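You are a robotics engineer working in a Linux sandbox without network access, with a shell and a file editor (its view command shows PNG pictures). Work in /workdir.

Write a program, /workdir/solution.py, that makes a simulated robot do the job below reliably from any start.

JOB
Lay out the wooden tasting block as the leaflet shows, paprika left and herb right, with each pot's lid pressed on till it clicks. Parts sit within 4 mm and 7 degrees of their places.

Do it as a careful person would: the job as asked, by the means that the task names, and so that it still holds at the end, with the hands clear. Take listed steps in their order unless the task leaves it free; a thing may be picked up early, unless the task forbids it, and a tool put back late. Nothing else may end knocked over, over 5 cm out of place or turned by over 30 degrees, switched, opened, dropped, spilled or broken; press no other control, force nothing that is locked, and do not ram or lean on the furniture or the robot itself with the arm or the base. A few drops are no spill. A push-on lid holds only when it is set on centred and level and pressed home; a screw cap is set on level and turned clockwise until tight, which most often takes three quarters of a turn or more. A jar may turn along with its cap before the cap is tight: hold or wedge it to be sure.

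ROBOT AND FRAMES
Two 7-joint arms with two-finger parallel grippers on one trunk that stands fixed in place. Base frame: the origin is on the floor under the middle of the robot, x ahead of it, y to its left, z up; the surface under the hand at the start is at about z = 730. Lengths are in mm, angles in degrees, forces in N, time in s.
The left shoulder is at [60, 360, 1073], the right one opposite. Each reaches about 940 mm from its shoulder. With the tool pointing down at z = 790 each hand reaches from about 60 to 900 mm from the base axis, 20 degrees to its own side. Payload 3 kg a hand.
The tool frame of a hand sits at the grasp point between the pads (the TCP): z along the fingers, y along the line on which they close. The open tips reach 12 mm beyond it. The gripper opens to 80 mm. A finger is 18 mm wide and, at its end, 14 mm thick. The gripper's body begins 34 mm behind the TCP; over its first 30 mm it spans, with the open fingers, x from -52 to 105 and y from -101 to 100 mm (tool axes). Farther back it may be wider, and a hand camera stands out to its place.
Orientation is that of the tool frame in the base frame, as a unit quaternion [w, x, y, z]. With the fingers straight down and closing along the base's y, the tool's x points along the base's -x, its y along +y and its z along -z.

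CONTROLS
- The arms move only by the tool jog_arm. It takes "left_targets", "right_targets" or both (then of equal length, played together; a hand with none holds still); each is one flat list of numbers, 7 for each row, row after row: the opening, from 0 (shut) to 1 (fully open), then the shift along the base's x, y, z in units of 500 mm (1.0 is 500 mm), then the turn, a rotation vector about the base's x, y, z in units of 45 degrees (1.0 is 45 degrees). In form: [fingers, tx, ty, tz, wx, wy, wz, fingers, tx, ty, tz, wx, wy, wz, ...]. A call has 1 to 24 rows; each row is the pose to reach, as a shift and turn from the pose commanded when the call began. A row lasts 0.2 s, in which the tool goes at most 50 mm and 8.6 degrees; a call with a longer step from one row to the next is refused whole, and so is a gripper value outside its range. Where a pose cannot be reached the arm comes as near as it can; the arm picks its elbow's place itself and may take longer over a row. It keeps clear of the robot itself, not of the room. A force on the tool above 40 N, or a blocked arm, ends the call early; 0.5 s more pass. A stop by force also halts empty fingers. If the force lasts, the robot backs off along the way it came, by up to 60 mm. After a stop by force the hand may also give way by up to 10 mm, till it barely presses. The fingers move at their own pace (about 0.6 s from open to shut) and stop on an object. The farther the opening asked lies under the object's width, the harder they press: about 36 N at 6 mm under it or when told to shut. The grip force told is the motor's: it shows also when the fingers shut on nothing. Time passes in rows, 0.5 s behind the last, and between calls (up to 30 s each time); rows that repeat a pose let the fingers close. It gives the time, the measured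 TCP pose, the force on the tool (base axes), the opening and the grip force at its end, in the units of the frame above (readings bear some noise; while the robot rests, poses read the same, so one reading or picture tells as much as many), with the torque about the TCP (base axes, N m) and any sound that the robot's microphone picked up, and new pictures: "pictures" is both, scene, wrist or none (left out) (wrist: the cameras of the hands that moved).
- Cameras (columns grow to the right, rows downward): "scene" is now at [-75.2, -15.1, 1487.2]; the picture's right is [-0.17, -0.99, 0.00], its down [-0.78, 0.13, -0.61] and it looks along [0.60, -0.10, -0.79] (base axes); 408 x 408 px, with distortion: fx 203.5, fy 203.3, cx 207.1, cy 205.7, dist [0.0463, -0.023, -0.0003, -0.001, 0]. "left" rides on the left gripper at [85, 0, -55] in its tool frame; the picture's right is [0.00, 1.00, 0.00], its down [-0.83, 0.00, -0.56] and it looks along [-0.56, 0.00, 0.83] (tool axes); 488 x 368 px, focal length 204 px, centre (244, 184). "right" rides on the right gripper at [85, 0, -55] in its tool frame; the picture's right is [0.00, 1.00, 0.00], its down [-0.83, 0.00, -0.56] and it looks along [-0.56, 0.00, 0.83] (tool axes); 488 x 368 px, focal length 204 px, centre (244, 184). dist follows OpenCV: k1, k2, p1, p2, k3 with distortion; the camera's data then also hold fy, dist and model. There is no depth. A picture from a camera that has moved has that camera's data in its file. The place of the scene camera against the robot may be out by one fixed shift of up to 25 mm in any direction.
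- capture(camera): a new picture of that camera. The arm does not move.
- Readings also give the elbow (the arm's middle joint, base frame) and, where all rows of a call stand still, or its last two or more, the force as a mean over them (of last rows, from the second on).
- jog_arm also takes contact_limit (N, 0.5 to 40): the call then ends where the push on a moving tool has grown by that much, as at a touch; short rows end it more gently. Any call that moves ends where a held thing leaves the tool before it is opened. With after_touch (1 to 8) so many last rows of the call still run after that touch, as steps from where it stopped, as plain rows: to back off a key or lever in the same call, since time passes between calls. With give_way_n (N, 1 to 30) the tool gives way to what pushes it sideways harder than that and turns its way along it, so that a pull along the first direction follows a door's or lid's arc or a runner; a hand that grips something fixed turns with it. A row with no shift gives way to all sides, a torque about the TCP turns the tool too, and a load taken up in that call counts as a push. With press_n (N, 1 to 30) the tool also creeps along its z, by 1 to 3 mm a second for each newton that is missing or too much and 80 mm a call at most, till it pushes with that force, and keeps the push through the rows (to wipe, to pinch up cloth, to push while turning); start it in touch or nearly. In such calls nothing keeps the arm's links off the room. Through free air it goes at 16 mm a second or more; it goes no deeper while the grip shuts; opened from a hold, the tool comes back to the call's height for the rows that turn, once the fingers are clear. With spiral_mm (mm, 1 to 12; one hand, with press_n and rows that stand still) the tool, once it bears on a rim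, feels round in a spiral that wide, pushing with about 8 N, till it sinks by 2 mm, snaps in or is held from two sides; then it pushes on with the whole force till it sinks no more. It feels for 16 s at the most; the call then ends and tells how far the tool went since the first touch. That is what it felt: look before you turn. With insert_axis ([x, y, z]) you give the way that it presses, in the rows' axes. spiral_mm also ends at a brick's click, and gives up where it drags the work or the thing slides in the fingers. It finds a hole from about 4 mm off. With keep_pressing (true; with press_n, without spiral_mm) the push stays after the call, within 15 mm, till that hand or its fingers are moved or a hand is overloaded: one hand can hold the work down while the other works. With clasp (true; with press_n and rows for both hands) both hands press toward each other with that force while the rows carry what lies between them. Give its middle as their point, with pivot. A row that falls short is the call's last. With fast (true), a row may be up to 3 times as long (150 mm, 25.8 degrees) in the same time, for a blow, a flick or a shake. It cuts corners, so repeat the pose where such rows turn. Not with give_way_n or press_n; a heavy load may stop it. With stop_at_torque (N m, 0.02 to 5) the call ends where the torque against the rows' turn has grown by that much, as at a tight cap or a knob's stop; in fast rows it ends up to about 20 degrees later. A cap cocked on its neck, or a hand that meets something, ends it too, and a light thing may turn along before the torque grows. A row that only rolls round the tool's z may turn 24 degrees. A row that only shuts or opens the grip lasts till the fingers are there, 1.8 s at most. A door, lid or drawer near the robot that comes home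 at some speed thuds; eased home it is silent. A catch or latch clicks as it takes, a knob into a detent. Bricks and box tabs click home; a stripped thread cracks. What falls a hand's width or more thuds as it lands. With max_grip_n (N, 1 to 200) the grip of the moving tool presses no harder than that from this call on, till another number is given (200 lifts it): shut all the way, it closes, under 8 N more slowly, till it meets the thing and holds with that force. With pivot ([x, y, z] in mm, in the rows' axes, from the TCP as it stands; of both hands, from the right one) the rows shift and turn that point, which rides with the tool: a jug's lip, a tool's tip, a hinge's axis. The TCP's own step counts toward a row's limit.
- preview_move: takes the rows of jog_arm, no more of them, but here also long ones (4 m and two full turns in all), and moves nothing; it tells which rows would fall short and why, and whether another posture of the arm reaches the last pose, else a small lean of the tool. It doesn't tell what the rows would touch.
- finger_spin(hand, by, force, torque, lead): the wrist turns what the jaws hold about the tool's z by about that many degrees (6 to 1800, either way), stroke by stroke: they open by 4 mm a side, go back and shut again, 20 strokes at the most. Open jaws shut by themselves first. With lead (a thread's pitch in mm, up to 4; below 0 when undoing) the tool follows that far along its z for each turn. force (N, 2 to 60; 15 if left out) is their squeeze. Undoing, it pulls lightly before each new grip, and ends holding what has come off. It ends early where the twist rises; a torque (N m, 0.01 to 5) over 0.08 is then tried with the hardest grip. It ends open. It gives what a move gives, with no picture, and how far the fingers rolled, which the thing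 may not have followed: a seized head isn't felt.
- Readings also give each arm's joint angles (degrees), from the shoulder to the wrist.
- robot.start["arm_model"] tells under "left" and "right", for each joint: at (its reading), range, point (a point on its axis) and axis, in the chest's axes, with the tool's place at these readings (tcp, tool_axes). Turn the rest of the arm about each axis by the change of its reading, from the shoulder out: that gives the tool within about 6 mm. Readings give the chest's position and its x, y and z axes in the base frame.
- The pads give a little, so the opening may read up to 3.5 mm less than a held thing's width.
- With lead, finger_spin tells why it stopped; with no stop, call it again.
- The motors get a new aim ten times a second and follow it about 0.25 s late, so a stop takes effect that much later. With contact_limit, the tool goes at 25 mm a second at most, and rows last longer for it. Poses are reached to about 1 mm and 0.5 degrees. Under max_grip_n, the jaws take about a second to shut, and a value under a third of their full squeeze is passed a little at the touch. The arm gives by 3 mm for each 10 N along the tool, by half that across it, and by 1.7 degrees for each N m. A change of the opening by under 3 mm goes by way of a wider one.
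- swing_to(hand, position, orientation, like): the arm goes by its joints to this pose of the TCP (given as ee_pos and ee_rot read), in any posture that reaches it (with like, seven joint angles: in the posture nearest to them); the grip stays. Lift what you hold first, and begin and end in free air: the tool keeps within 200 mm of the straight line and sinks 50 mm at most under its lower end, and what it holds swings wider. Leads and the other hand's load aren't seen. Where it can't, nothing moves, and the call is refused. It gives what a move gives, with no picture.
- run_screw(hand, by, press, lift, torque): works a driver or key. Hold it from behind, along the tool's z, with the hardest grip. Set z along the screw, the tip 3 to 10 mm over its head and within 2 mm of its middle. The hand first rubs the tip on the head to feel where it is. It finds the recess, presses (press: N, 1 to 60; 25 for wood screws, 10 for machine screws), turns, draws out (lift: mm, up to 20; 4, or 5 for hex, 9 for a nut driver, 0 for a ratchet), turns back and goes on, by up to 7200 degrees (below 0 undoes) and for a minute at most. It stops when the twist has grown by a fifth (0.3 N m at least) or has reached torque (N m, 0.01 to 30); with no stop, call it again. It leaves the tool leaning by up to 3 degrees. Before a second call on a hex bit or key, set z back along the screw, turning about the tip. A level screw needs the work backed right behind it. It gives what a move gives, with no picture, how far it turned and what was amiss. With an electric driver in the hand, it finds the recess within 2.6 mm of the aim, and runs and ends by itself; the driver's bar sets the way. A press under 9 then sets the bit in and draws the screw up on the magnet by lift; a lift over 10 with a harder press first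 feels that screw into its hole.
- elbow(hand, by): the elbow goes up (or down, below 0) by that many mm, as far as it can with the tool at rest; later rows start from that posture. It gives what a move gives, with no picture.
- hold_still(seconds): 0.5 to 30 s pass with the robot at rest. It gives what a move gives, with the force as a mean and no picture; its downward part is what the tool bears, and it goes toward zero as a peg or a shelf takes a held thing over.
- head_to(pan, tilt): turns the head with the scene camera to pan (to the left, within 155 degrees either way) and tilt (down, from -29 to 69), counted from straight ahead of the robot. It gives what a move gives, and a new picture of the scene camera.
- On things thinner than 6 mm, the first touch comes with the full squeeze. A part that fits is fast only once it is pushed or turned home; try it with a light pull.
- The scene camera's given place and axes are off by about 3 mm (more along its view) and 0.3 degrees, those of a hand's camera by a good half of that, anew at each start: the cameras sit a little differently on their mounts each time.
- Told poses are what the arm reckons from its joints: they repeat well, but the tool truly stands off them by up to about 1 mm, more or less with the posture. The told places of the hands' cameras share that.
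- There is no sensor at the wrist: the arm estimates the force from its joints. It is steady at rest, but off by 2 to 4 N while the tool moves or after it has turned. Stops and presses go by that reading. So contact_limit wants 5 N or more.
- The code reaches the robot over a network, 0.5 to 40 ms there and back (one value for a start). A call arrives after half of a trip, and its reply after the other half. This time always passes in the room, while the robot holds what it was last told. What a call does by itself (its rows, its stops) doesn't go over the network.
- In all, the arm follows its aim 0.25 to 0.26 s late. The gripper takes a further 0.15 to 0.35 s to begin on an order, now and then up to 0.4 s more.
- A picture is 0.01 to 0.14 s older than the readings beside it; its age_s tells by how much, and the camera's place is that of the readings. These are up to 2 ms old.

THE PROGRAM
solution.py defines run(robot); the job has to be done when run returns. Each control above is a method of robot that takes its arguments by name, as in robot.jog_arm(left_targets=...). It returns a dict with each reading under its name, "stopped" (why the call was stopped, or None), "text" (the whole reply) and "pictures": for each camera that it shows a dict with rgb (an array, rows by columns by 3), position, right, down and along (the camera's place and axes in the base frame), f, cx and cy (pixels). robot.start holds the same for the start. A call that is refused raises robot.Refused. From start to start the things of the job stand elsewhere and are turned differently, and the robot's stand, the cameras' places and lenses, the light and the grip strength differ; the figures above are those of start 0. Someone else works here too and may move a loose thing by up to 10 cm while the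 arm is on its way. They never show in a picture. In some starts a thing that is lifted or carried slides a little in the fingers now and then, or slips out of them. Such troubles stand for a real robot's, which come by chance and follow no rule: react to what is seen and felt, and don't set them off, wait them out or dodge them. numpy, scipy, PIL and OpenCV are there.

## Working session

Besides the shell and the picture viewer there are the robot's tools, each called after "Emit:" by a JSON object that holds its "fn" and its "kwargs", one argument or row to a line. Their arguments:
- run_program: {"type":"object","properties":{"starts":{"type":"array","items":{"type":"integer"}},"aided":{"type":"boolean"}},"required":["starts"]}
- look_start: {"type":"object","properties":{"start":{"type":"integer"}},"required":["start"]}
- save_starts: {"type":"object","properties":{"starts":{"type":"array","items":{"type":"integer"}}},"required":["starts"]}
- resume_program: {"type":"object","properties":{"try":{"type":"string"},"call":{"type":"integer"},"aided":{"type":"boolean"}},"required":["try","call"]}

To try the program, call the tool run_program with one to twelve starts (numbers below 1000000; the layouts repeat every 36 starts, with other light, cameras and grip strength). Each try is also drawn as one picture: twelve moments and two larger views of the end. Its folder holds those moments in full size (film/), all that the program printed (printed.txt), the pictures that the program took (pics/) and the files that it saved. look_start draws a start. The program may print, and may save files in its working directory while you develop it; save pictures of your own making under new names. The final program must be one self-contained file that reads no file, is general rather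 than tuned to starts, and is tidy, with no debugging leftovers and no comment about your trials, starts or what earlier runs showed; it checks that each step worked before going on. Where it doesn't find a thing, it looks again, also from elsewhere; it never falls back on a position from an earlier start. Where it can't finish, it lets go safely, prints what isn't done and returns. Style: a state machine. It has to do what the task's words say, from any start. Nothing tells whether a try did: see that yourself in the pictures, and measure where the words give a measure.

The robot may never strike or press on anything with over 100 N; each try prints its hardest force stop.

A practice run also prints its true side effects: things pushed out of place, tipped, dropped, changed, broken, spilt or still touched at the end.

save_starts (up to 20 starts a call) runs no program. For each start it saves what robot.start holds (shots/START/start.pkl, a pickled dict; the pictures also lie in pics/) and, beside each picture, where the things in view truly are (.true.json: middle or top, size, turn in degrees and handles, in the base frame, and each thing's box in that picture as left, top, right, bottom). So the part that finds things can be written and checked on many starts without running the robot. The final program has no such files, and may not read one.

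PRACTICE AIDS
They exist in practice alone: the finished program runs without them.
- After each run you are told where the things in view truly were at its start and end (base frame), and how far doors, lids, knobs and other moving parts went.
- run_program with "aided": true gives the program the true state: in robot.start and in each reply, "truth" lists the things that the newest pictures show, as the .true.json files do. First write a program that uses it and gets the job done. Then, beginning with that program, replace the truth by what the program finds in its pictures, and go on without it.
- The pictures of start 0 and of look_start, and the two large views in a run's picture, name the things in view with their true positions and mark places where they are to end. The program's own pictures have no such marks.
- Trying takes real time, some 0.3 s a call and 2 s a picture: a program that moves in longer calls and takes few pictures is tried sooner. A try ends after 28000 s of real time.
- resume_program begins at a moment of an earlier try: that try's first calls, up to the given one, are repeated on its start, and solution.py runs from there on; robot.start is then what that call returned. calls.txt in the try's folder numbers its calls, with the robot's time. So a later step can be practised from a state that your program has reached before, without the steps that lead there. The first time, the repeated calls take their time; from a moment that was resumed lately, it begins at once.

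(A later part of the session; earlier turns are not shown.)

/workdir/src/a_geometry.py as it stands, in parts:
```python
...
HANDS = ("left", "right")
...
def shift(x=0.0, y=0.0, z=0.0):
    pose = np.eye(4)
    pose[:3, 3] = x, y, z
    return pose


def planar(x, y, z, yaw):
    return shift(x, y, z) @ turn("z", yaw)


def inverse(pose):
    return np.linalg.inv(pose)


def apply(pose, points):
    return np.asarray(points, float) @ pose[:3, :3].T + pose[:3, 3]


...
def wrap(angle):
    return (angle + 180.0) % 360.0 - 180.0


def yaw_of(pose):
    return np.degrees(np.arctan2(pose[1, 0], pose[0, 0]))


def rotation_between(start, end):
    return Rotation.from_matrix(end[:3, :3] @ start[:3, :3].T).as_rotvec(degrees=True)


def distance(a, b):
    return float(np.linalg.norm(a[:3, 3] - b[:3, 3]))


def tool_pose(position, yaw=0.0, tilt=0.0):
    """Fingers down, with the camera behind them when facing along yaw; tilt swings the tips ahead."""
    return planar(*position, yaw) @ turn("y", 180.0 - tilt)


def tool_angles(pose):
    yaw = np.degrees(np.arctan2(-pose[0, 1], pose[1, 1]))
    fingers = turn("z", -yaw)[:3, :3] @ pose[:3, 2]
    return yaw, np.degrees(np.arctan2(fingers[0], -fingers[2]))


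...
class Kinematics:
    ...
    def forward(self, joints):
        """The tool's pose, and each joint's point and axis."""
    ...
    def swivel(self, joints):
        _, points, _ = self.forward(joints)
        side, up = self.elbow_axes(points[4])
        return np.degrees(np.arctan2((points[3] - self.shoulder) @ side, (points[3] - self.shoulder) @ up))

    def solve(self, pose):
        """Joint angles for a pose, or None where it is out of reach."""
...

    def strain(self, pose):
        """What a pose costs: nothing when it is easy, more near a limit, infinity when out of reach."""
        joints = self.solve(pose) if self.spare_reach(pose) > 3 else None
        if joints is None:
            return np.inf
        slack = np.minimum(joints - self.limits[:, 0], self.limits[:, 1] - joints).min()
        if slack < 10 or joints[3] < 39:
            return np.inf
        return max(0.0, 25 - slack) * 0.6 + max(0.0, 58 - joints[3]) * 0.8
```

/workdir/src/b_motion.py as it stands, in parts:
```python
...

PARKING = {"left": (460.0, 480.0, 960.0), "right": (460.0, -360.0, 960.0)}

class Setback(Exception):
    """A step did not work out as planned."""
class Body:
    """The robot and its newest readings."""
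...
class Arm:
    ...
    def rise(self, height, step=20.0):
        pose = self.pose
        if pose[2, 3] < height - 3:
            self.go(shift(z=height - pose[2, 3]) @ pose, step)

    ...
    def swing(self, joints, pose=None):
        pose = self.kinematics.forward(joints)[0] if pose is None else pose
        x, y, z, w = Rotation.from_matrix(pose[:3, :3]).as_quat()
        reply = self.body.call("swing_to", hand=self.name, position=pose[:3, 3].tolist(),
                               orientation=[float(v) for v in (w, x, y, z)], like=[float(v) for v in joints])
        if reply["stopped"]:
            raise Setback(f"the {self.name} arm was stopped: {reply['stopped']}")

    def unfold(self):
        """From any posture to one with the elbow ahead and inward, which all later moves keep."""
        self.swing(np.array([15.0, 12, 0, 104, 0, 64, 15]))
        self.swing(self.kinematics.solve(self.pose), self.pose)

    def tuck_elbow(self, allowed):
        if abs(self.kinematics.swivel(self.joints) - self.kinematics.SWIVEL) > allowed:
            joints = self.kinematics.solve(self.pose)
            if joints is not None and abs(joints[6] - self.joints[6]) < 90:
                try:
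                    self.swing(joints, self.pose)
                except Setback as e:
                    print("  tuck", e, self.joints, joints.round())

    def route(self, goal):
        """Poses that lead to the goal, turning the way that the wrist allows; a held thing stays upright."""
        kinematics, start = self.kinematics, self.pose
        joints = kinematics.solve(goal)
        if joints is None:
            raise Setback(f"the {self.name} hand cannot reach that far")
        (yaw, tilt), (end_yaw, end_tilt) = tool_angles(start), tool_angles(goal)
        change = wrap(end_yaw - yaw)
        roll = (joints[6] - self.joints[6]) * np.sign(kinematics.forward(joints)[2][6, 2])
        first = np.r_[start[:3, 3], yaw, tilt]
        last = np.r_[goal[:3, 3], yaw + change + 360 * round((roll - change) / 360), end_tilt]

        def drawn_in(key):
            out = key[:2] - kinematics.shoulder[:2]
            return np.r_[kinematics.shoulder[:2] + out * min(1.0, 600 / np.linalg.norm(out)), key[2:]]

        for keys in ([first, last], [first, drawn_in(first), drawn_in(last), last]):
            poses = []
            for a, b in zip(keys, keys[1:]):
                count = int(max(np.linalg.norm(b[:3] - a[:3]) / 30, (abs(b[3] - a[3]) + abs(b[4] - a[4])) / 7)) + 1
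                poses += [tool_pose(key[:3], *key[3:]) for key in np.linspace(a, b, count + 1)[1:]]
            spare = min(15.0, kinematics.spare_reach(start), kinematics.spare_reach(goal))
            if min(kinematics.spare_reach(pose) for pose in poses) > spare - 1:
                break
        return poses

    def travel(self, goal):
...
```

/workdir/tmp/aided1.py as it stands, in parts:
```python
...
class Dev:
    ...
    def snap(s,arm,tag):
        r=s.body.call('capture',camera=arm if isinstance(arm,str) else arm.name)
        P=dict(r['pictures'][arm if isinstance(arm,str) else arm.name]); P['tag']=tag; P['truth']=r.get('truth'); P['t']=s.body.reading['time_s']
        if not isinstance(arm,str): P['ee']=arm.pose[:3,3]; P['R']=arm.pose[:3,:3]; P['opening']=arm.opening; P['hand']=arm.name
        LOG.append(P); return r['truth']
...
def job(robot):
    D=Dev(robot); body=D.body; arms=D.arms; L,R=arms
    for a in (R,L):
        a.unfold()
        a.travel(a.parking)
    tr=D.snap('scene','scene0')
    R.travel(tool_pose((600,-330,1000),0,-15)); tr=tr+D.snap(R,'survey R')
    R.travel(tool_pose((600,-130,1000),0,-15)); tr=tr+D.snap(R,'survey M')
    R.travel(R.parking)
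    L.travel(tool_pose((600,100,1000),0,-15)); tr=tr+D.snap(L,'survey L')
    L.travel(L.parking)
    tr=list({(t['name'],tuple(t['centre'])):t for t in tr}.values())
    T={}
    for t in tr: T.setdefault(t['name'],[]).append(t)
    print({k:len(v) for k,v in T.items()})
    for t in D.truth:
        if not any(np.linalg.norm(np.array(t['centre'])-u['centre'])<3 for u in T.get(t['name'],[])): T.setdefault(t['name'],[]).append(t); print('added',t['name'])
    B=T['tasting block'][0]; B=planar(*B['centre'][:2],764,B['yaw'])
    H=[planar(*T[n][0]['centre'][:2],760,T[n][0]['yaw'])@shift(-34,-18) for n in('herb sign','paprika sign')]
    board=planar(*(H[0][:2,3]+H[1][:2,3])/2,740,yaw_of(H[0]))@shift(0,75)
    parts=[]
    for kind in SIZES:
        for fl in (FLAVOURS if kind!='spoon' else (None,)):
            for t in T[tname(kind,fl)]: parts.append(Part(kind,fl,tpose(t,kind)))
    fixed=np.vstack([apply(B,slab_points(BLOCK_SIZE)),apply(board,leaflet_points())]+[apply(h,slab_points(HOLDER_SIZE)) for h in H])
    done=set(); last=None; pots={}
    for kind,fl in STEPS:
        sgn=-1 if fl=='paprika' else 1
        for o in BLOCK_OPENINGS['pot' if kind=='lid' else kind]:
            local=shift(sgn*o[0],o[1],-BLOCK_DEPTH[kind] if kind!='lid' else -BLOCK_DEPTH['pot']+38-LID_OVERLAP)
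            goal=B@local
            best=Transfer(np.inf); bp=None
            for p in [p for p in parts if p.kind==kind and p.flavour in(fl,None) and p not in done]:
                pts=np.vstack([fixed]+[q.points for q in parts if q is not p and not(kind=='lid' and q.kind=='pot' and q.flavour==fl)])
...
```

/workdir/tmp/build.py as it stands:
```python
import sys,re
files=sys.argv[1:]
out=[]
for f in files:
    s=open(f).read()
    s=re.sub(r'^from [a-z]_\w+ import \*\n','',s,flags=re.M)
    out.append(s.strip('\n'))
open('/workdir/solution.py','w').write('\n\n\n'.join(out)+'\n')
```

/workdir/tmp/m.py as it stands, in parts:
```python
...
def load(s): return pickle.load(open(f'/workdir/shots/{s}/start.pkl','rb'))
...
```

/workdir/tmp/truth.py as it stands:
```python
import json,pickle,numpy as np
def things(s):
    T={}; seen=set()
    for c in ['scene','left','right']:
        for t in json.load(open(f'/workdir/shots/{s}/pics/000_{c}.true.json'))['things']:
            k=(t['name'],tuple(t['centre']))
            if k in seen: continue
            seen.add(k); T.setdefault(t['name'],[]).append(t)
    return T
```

View /workdir/runs/009_start44/film.png

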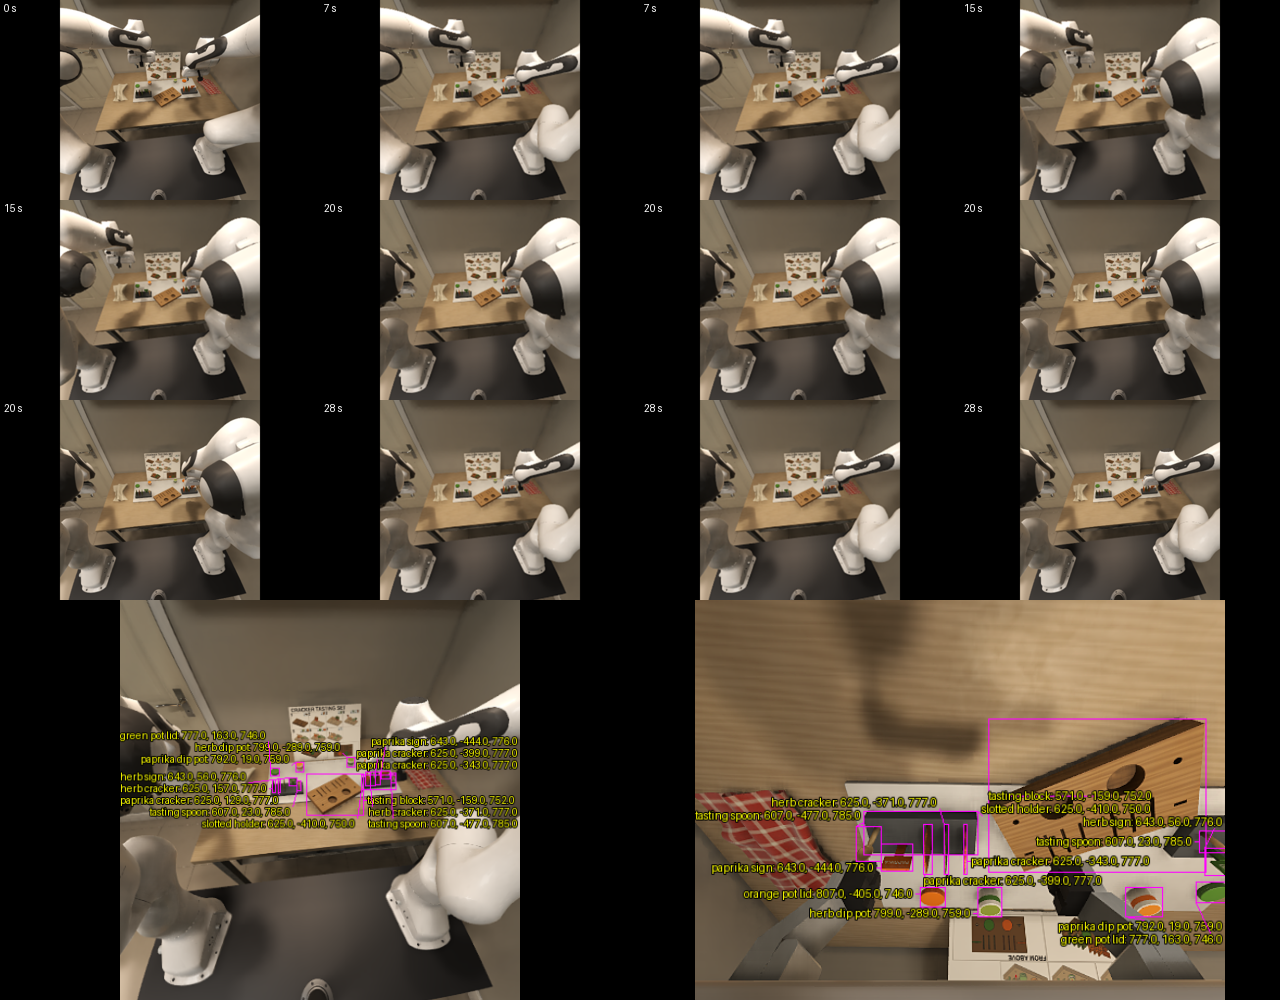

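```bash
cd /workdir; cat > tmp/ikfit.py <<'EOF'
import sys,pickle; sys.path[:0]=['/workdir/src']
from b_motion import *
np.set_printoptions(precision=0,suppress=True,linewidth=200)
C=pickle.load(open('runs/009_start40/calls.pkl','rb'))
class R: pass
r=R(); r.start=pickle.load(open('/workdir/shots/4/start.pkl','rb')); body=Body(r)
print(body.arms['right'].kinematics.limits.T, body.arms['left'].kinematics.limits.T)
D=[]
for i,(n,k,rep) in enumerate(C):
    h=k.get('hand') or ('left' if 'left_targets' in k else 'right'); arm=body.arms[h]
    q0=arm.joints; body.reading={**body.reading,**rep}
    if n=='jog_arm' and not rep['stopped']:
        rows=np.array(k[h+'_targets']).reshape(-1,7)
        if np.abs(rows[:,1:]).max()>0.15: D.append((i,arm,q0,rows,arm.joints))
def sim(K,q,rows,W):
    p0=K.forward(q)[0]; q=q.copy()
    for row in rows:
        g=shift(*(p0[:3,3]+row[1:4]*500)); g[:3,:3]=Rotation.from_rotvec(row[4:]*45,degrees=True).as_matrix()@p0[:3,:3]
        for s in (0.5,1,1):
            p,P,A=K.forward(q); J=np.c_[np.cross(A,p[:3,3]-P)/300,A].T
            e=np.r_[(g[:3,3]-p[:3,3])/300,np.radians(rotation_between(p,g))]*s
            q+=np.degrees((W[:,None]*J.T)@np.linalg.solve((J*W)@J.T+1e-6*np.eye(6),e))
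    return q
for i,arm,q0,rows,q1 in D:
    K=arm.kinematics; q=sim(K,q0,rows,np.ones(7))
    if np.abs(q-q1).max()>1.5: print(i,arm.name[0],len(rows),q0,q1,q-q1,'sw %.0f %.0f %.0f'%(K.swivel(q0),K.swivel(q1),K.swivel(q)))
print(len(D))
K=body.arms['right'].kinematics
for p in [(400,-380,900),(350,-380,900),(300,-380,900),(300,-380,850),(350,-420,930),(380,-400,960)]:
    q=K.solve(tool_pose(p)); print(p,q,None if q is None else K.forward(q)[1][3:5].ravel())
EOF
python3 tmp/ikfit.py;  python3 tmp/ca.py runs/009_start40 190 400 | awk '$2=="swing" || $4>6 || /STOP/'
```

```text
[[-164.  -99. -164.    6. -164.  -33. -209.]
 [ 164.   99.  164.  174.  164.  179.  119.]] [[-164.  -99. -164.    6. -164.  -33. -209.]
 [ 164.   99.  164.  174.  164.  179.  119.]]
20 r 7 [ 123.   28. -121.  152.   32.   48.  -24.] [ 123.  -29. -125.  122.  -34.   45.   19.] [-62.  70.  57.  -2.  83.   9. -55.] sw 25 -23 38
190 r 7 [ 42.  69. -31.  57.  33.  63.  12.] [ 44.  60. -35.  58.  32.  71.  12.] [-1. -0.  2.  0. -1. -0.  1.] sw 29 30 28
264 l 14 [ 42.  51. -28.  77.  29.  43.  -8.] [ 42.  58.  11.  59. -19.  50.  27.] [ 21.   3. -37.  -1.  41.   1. -17.] sw 22 -9 23
300 l 15 [ 61.  46. -28.  81.  23.  59. -63.] [ 73.  -7. -64. 144. -11.  40. -13.] [-3.  1.  3. -0.  1. -0. -1.] sw 20 -7 -6
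56
(400, -380, 900) [ 128.   26. -122.  164.   38.   37.  -30.] [  55. -239. 1376.  324. -336. 1107.]
(350, -380, 900) [ 144.   32. -136.  173.   38.   37.  -29.] [  -1. -244. 1372.  273. -338. 1107.]
(300, -380, 900) [ 157.   43. -148.  182.   34.   41.  -25.] [ -74. -254. 1351.  220. -342. 1107.]
(300, -380, 850) [ 144.   28. -127.  181.   54.   27.  -38.] [  15. -246. 1376.  230. -326. 1057.]
(350, -420, 930) [ 139.   37. -143.  172.   31.   44.  -33.] [ -12. -234. 1366.  276. -372. 1137.]
(380, -400, 960) [ 141.   36. -144.  166.   28.   48.  -27.] [ -14. -239. 1367.  302. -359. 1167.]
191 jog_a r 7 [765. -34. 901.] [ 0. -0.] q [ 44.  60. -35.  58.  32.  71.  12.] elb [ 315. -181. 1172.] sw 30 
192 jog_a r 15 [ 679. -110.  900.] [96.  0.] q [ 43.  34. -24.  99.  17.  50. -85.] elb [ 259. -221. 1292.] sw 13 
193 jog_a r 11 [ 617. -165.  901.] [165.  -1.] q [  33.   20.  -14.  119.    7.   40. -150.] elb [ 226. -275. 1341.] sw 5 
194 swing r 0 [ 617. -165.  901.] [165.  -1.] q [  63.   28.  -45.  118.   27.   44. -164.] elb [ 203. -211. 1326.] sw 19 
196 jog_a r 8 [ 618. -165.  804.] [166.  -0.] q [  55.   38.  -35.  116.   36.   36. -170.] elb [ 243. -183. 1278.] sw 21 
199 jog_a r 12 [ 617. -165.  779.] [165.  -0.] q [  54.   42.  -34.  115.   39.   35. -172.] elb [ 251. -176. 1263.] sw 22 STOP
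204 jog_a r 15 [ 726. -247.  900.] [70. -0.] q [ 53.  48. -54.  95.  44.  60. -84.] elb [ 276. -186. 1246.] sw 37 
205 swing r 0 [ 726. -247.  900.] [70. -0.] q [ 38.  38. -34.  96.  25.  53. -75.] elb [ 285. -242. 1278.] sw 20 
206 jog_a r 9 [ 788. -294.  900.] [15.  0.] q [ 34.  51. -40.  79.  34.  62. -26.] elb [ 327. -246. 1223.] sw 30 
216 jog_a r 7 [ 617. -255.  899.] [15. -0.] q [ 59.  26. -49. 122.  28.  44. -24.] elb [ 210. -232. 1333.] sw 19 
218 jog_a r 8 [ 618. -255.  807.] [15. -0.] q [ 51.  37. -39. 120.  40.  36. -31.] elb [ 252. -205. 1287.] sw 22 
221 jog_a r 12 [ 617. -254.  783.] [14. -0.] q [ 49.  40. -36. 119.  42.  34. -32.] elb [ 263. -201. 1273.] sw 22 STOP
226 jog_a r 10 [ 762. -474.  900.] [-15.  -0.] q [ 25.  50. -46.  84.  39.  62. -14.] elb [ 339. -295. 1230.] sw 34 
227 swing r 0 [ 763. -474.  900.] [-15.  -0.] q [ 15.  44. -31.  85.  24.  58.  -8.] elb [ 333. -332. 1250.] sw 21 
236 jog_a r 8 [ 762. -475.  900.] [-15.   0.] q [ 14.  44. -30.  86.  24.  57.  -7.] elb [ 331. -335. 1253.] sw 20 
237 jog_a r 13 [ 617. -165.  900.] [-0.  0.] q [ 46.  23. -28. 118.  16.  42.   9.] elb [ 219. -249. 1336.] sw 10 
239 jog_a r 8 [ 617. -164.  803.] [ 0. -0.] q [ 42.  34. -22. 117.  22.  33.   4.] elb [ 260. -223. 1291.] sw 12 
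242 jog_a r 8 [ 617. -166.  792.] [0. 0.] q [ 40.  36. -20. 117.  23.  31.   3.] elb [ 266. -222. 1286.] sw 12 STOP
251 jog_a r 10 [ 460. -360.  960.] [ 0. -0.] q [ 36. -19. -38. 153. -17.  43.  13.] elb [  57. -424. 1393.] sw -12 
252 swing r 0 [ 460. -360.  960.] [ 0. -0.] q [ 123.   28. -121.  152.   32.   48.  -24.] elb [  59. -230. 1373.] sw 25 
253 jog_a l 15 [720. 162. 913.] [-12.  12.] q [ 61.  43. -50. 102.  45.  43. -22.] elb [ 239.  170. 1270.] sw 31 
255 swing l 0 [794.  71. 900.] [-15.  16.] q [ 44.  51. -30.  78.  30.  42.  -8.] elb [ 299.  188. 1215.] sw 23 
264 jog_a l 7 [794.  71. 900.] [-15.  16.] q [ 42.  51. -28.  77.  29.  43.  -8.] elb [ 301.  192. 1215.] sw 22 
265 jog_a l 14 [ 617. -255.  900.] [-30.  16.] q [ 42.  58.  11.  59. -19.  50.  27.] elb [ 280.  140. 1172.] sw -9 
267 jog_a l 8 [ 618. -255.  807.] [-30.  15.] q [ 43.  68.  10.  54. -19.  44.  27.] elb [ 288.  130. 1117.] sw -10 
270 jog_a l 8 [ 617. -255.  794.] [-30.  16.] q [ 43.  69.  10.  54. -19.  43.  27.] elb [ 288.  129. 1109.] sw -9 STOP
280 jog_a l 12 [607. -27. 900.] [-90.   0.] q [ 13.  35.  26.  98. -19.  51. -43.] elb [ 289.  272. 1289.] sw -15 
281 swing l 0 [607. -27. 901.] [-90.   0.] q [ 64.  37. -33.  98.  25.  52. -70.] elb [ 209.  159. 1283.] sw 19 
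296 jog_a l 12 [ 618. -105.  806.] [-90.  -0.] q [ 60.  55. -26.  80.  28.  52. -65.] elb [ 243.  118. 1194.] sw 21 STOP
301 jog_a l 15 [512. 286. 940.] [-30.  -0.] q [ 73.  -7. -64. 144. -11.  40. -13.] elb [ 129.  387. 1391.] sw -7 
302 swing l 0 [512. 285. 941.] [-30.  -0.] q [108.  22. -97. 143.  31.  45. -44.] elb [ 105.  232. 1370.] sw 22 
303 jog_a l 8 [460. 480. 960.] [-0.  0.] q [ 100.   27. -115.  149.   33.   48.  -41.] elb [ 114.  239. 1371.] sw 25 
304 jog_a r 14 [ 607. -528.  899.] [-90.  -0.] q [ 42.  36. -62. 120.  43.  50.  45.] elb [ 270. -267. 1305.] sw 32 
314 jog_a r 9 [ 617. -314.  900.] [-90.   0.] q [ 67.  35. -64. 122.  42.  49.  67.] elb [ 211. -196. 1312.] sw 31 
319 jog_a r 13 [ 618. -313.  806.] [-90.   0.] q [ 57.  44. -51. 121.  53.  42.  60.] elb [ 253. -180. 1265.] sw 33 STOP
324 jog_a r 14 [ 460. -360.  961.] [0. 0.] q [ 130.   24. -127.  153.   27.   46.  -20.] elb [  57. -253. 1382.] sw 20 
```

```bash
cd /workdir; python3 - <<'EOF'
s=open('/workdir/src/b_motion.py').read()
a=s.index('    def unfold(self):')
s=s[:a]+'''    def unfold(self):
        """From any posture to one with the elbow ahead and inward, which all later moves keep."""
        self.swing(np.array([15.0 if self.name == "right" else 0.0, 12, 0, 104, 0, 64, 15]))
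        self.swing(self.kinematics.solve(self.pose), self.pose)

    def route(self, goal):
        """Poses on the straight way to the goal, turning the way that the wrist allows, and their joint angles."""
        joints = self.kinematics.solve(goal)
        if joints is None:
            raise Setback(f"the {self.name} hand cannot reach that far")
        (yaw, tilt), (end_yaw, end_tilt) = tool_angles(self.pose), tool_angles(goal)
        change = wrap(end_yaw - yaw)
        roll = (joints[6] - self.joints[6]) * np.sign(self.kinematics.forward(joints)[2][6, 2])
        first = np.r_[self.pose[:3, 3], yaw, tilt]
        last = np.r_[goal[:3, 3], yaw + change + 360 * round((roll - change) / 360), end_tilt]
        poses = [tool_pose(key[:3], *key[3:]) for key in np.linspace(first, last, 9)[1:-1]]
        return [(pose, self.kinematics.solve(pose)) for pose in poses] + [(goal, joints)]

    def keeps_to(self, way):
        """Whether one swing to the end of a way stays close to all of it."""
        end = way[-1][1]
        for share, (pose, _) in zip(np.linspace(0, 1, len(way) + 1)[1:], way[:-1]):
            passed = self.kinematics.forward(self.joints + share * (end - self.joints))[0]
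            if distance(passed, pose) > 45 or passed[2, 3] < pose[2, 3] - 15 or passed[:3, 2] @ pose[:3, 2] < 0.99:
                return False
        return True

    def travel(self, goal):
        """Up to a height that clears everything, then across to the goal, which lies at least that high."""
        self.rise(self.TRAVEL_Z)
        way = self.route(goal)
        while way:
            stops = [i for i, (_, joints) in enumerate(way) if joints is not None and self.kinematics.slack(joints) > 4]
            stop = max((i for i in stops if self.keeps_to(way[:i + 1])), default=min(stops, default=len(way) - 1))
            self.swing(way[stop][1], way[stop][0])
            way = way[stop + 1:]

    def above(self, pose):
        return shift(z=max(0.0, self.TRAVEL_Z - pose[2, 3])) @ pose
'''
s=s.replace('PARKING = {"left": (460.0, 480.0, 960.0), "right": (460.0, -360.0, 960.0)}','PARKING = {"left": (400.0, 500.0, 910.0), "right": (400.0, -500.0, 910.0)}')
open('/workdir/src/b_motion.py','w').write(s)
s=open('/workdir/src/a_geometry.py').read()
s=s.replace('''    def strain(self, pose):''','''    def slack(self, joints):
        return np.minimum(joints - self.limits[:, 0], self.limits[:, 1] - joints).min()

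    def strain(self, pose):''').replace('''        slack = np.minimum(joints - self.limits[:, 0], self.limits[:, 1] - joints).min()
''','''        slack = self.slack(joints)
''')
open('/workdir/src/a_geometry.py','w').write(s)
EOF
cat > tmp/st.py <<'EOF'
import sys,pickle; sys.path[:0]=['/workdir/src','/workdir/tmp']
from b_motion import *
from truth import *
np.set_printoptions(precision=0,suppress=True,linewidth=200)
class R: pass
for s in range(36):
    r=R(); r.start=pickle.load(open(f'/workdir/shots/{s}/start.pkl','rb')); body=Body(r); T=things(s)
    H=[planar(*T[n][0]['centre'][:2],760,T[n][0]['yaw'])@shift(-34,-18) for n in('herb sign','paprika sign')]
    board=planar(*(H[0][:2,3]+H[1][:2,3])/2,740,yaw_of(H[0]))@shift(0,75)
    B=T['tasting block'][0]
    print(s,*[a.pose[:3,3] for a in body.arms.values()],'board',board[:2,3],'blk',np.array(B['centre'][:2]),apply(inverse(board),B['centre'])[:2],B['yaw'])
for h in HANDS:
    K=body.arms[h].kinematics; q=K.solve(body.arms[h].parking); print(q,K.forward(q)[1][3:5].ravel()); print(K.forward(np.array([0.,12,0,104,0,64,15]))[0][:3,3])
K=body.arms['right'].kinematics
def follow(q,g):
    q=q.copy()
    for s in (0.5,1,1):
        p,P,A=K.forward(q); J=np.c_[np.cross(A,p[:3,3]-P)/300,A].T
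        e=np.r_[(g[:3,3]-p[:3,3])/300,np.radians(rotation_between(p,g))]*s
        q+=np.degrees(J.T@np.linalg.solve(J@J.T+1e-6*np.eye(6),e))
    return q
for p in [(400,-240),(440,-240),(480,-240),(520,-300),(480,-460),(400,-100)]:
    q=K.solve(tool_pose((*p,900))); q0=q
    for z in range(890,750,-10): q=follow(q,tool_pose((*p,z)))
    q2=K.solve(tool_pose((*p,760))); 
    print(p,q0,q,K.swivel(q),K.forward(q)[1][3])
EOF
python3 tmp/st.py
```

```text
0 [601.  32. 987.] [ 504. -382. 1080.] board [ 700. -210.] blk [ 630. -197.] [-13. -70.] -143.0
1 [ 412.  588. 1071.] [ 245. -606.  963.] board [ 750. -110.] blk [ 628. -119.] [   9. -122.] -37.0
2 [ 629.  140. 1008.] [ 501. -298. 1001.] board [ 750. -110.] blk [ 705. -110.] [  0. -45.] -90.0
3 [ 593.  136. 1028.] [ 477. -394.  996.] board [ 641. -146.] blk [ 562. -146.] [  0. -79.] 17.0
4 [ 408.   46. 1082.] [ 475. -347. 1071.] board [ 700. -210.] blk [ 655. -210.] [  0. -45.] -90.0
5 [ 546.   98. 1054.] [ 457. -258. 1006.] board [ 729. -132.] blk [ 646. -106.] [-22. -84.] -6.0
6 [ 603.   34. 1078.] [ 402. -350. 1032.] board [ 700. -160.] blk [ 571. -116.] [ -44. -129.] 170.0
7 [ 506.  137. 1016.] [ 417. -319. 1038.] board [ 638. -117.] blk [ 541. -112.] [ -2. -97.] 72.0
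8 [ 482.   56. 1036.] [ 405. -371.  990.] board [ 700. -160.] blk [ 571. -159.] [  -1. -129.] -61.0
9 [ 570.  158. 1081.] [ 561. -364. 1062.] board [ 692. -110.] blk [ 675. -112.] [  2. -17.] -57.0
10 [638. 134. 988.] [ 456. -325.  990.] board [ 800. -110.] blk [705. -87.] [-23. -95.] 16.0
11 [ 610.  162. 1003.] [ 537. -233.  990.] board [800. -60.] blk [677. -67.] [   7. -123.] -87.0
12 [ 550.  158. 1035.] [ 538. -274. 1078.] board [ 800. -110.] blk [ 755. -110.] [  0. -45.] -90.0
13 [ 680.  156. 1066.] [ 529. -302. 1089.] board [ 651. -116.] blk [ 564. -125.] [  9. -87.] 144.0
14 [617. 190. 984.] [ 504. -374. 1000.] board [ 750. -110.] blk [718. -84.] [-26. -32.] -175.0
15 [ 582.  110. 1093.] [ 250. -604.  963.] board [ 738. -106.] blk [705. -96.] [ -9. -33.] -92.0
16 [ 549.    1. 1063.] [ 523. -458. 1063.] board [ 742. -215.] blk [ 660. -223.] [  9. -82.] -35.0
17 [ 616.  167. 1001.] [ 495. -402.  994.] board [ 695. -124.] blk [ 723. -134.] [10. 28.] 83.0
18 [ 562.  139. 1011.] [ 481. -270. 1032.] board [ 690. -103.] blk [657. -39.] [-64. -33.] 178.0
19 [658.   5. 994.] [ 486. -440.  998.] board [ 750. -210.] blk [ 645. -212.] [   2. -105.] -112.0
20 [ 666.  157. 1088.] [ 588. -321. 1032.] board [800. -60.] blk [666. -93.] [  33. -134.] 174.0
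21 [ 591.   22. 1012.] [ 501. -436.  993.] board [ 700. -210.] blk [ 655. -210.] [  0. -45.] -90.0
22 [ 524.   31. 1045.] [ 426. -320. 1084.] board [ 750. -210.] blk [ 626. -242.] [  32. -124.] 19.0
23 [538.  31. 993.] [ 501. -454. 1038.] board [ 645. -144.] blk [ 558. -124.] [-22. -87.] -18.0
24 [ 638.  108. 1076.] [ 518. -427. 1077.] board [ 700. -160.] blk [ 555. -155.] [  -5. -145.] 5.0
25 [ 480.   71. 1041.] [ 554. -353.  989.] board [ 646. -124.] blk [573. -72.] [-53. -72.] -3.0
26 [ 429.  559. 1078.] [ 447. -350. 1038.] board [ 783. -185.] blk [ 720. -172.] [-11. -63.] -92.0
27 [ 447.  522. 1049.] [ 443. -452. 1086.] board [ 650. -210.] blk [ 562. -197.] [-13. -88.] 35.0
28 [ 690.   46. 1055.] [ 447. -323. 1074.] board [ 744. -161.] blk [ 603. -120.] [ -41. -142.] -170.0
29 [ 481.   65. 1021.] [ 533. -393. 1019.] board [ 750. -210.] blk [ 728. -222.] [ 12. -22.] -172.0
30 [ 639.  112. 1010.] [ 463. -238. 1081.] board [ 750. -110.] blk [705. -90.] [-20. -45.] -172.0
31 [ 658.  152. 1012.] [ 592. -345. 1084.] board [ 741. -117.] blk [ 645. -122.] [  5. -96.] -154.0
32 [ 558.   41. 1070.] [ 415. -345. 1048.] board [ 690. -171.] blk [ 658. -169.] [ -1. -32.] -177.0
33 [ 662.   25. 1044.] [ 478. -472.  988.] board [ 750. -210.] blk [ 734. -213.] [  3. -16.] 44.0
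34 [ 502.  155. 1027.] [ 579. -380. 1086.] board [ 750. -110.] blk [ 656. -119.] [  9. -94.] -36.0
35 [ 520.  135. 1045.] [ 587. -311. 1061.] board [625. -98.] blk [486. -46.] [ -44. -142.] -175.0
[ 102.   25. -118.  160.   36.   39.  -48.] [ 111.  250. 1376.  341.  434. 1117.]
[ 675.  360. 1064.]
[ 102.   25. -118.  160.   36.   39.  -48.] [ 111. -249. 1376.  341. -434. 1117.]
[ 676. -360. 1064.]
(400, -240) [ 143.   24. -116.  161.   38.   37.   -8.] [ 61.  23. -28. 154.  63.  12. -28.] 11.298342174860148 [ 185. -211. 1335.]
(440, -240) [ 126.   22. -103.  154.   38.   37.   -9.] [ 70.  30. -40. 147.  66.  20. -30.] 19.477452969959245 [ 183. -178. 1315.]
(480, -240) [110.  22. -90. 147.  37.  39. -10.] [ 70.  36. -44. 141.  65.  26. -30.] 24.674732947728508 [ 191. -160. 1296.]
(520, -300) [ 91.  22. -80. 142.  36.  40. -18.] [ 60.  38. -44. 136.  63.  29. -36.] 26.269099150136032 [ 229. -178. 1285.]
(480, -460) [ 82.  22. -91. 148.  37.  38. -40.] [ 41.  35. -44. 142.  65.  26. -60.] 24.20609955937668 [ 271. -251. 1298.]
(400, -100) [134.  22. -93. 149.  37.  38.  11.] [ 92.  34. -43. 142.  65.  25.  -9.] 23.80177946089254 [ 109. -130. 1300.]
```

```bash
cd /workdir; python3 - <<'EOF'
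s=open('/workdir/tmp/aided1.py').read()
a=s.index("    for a in (R,L):"); b=s.index("    tr=list({(t['name']")
s=s[:a]+'''    L.unfold()
    L.travel(tool_pose((620,140,1000),0,-15)); tr=D.snap(L,'survey L')
    L.travel(L.parking)
    R.unfold()
    R.travel(tool_pose((620,-130,1000),0,-15)); tr=tr+D.snap(R,'survey M')
    R.travel(tool_pose((620,-380,1000),0,-15)); tr=tr+D.snap(R,'survey R')
'''+s[b:]
s=s.replace("done=set(); last=None","done=set(); last=R")
open('/workdir/tmp/aided1.py','w').write(s)
EOF
python3 tmp/build.py src/a_geometry.py src/b_motion.py src/c_plan.py tmp/aided1.py; python3 -c "import solution"
```

```text
(no output)
```

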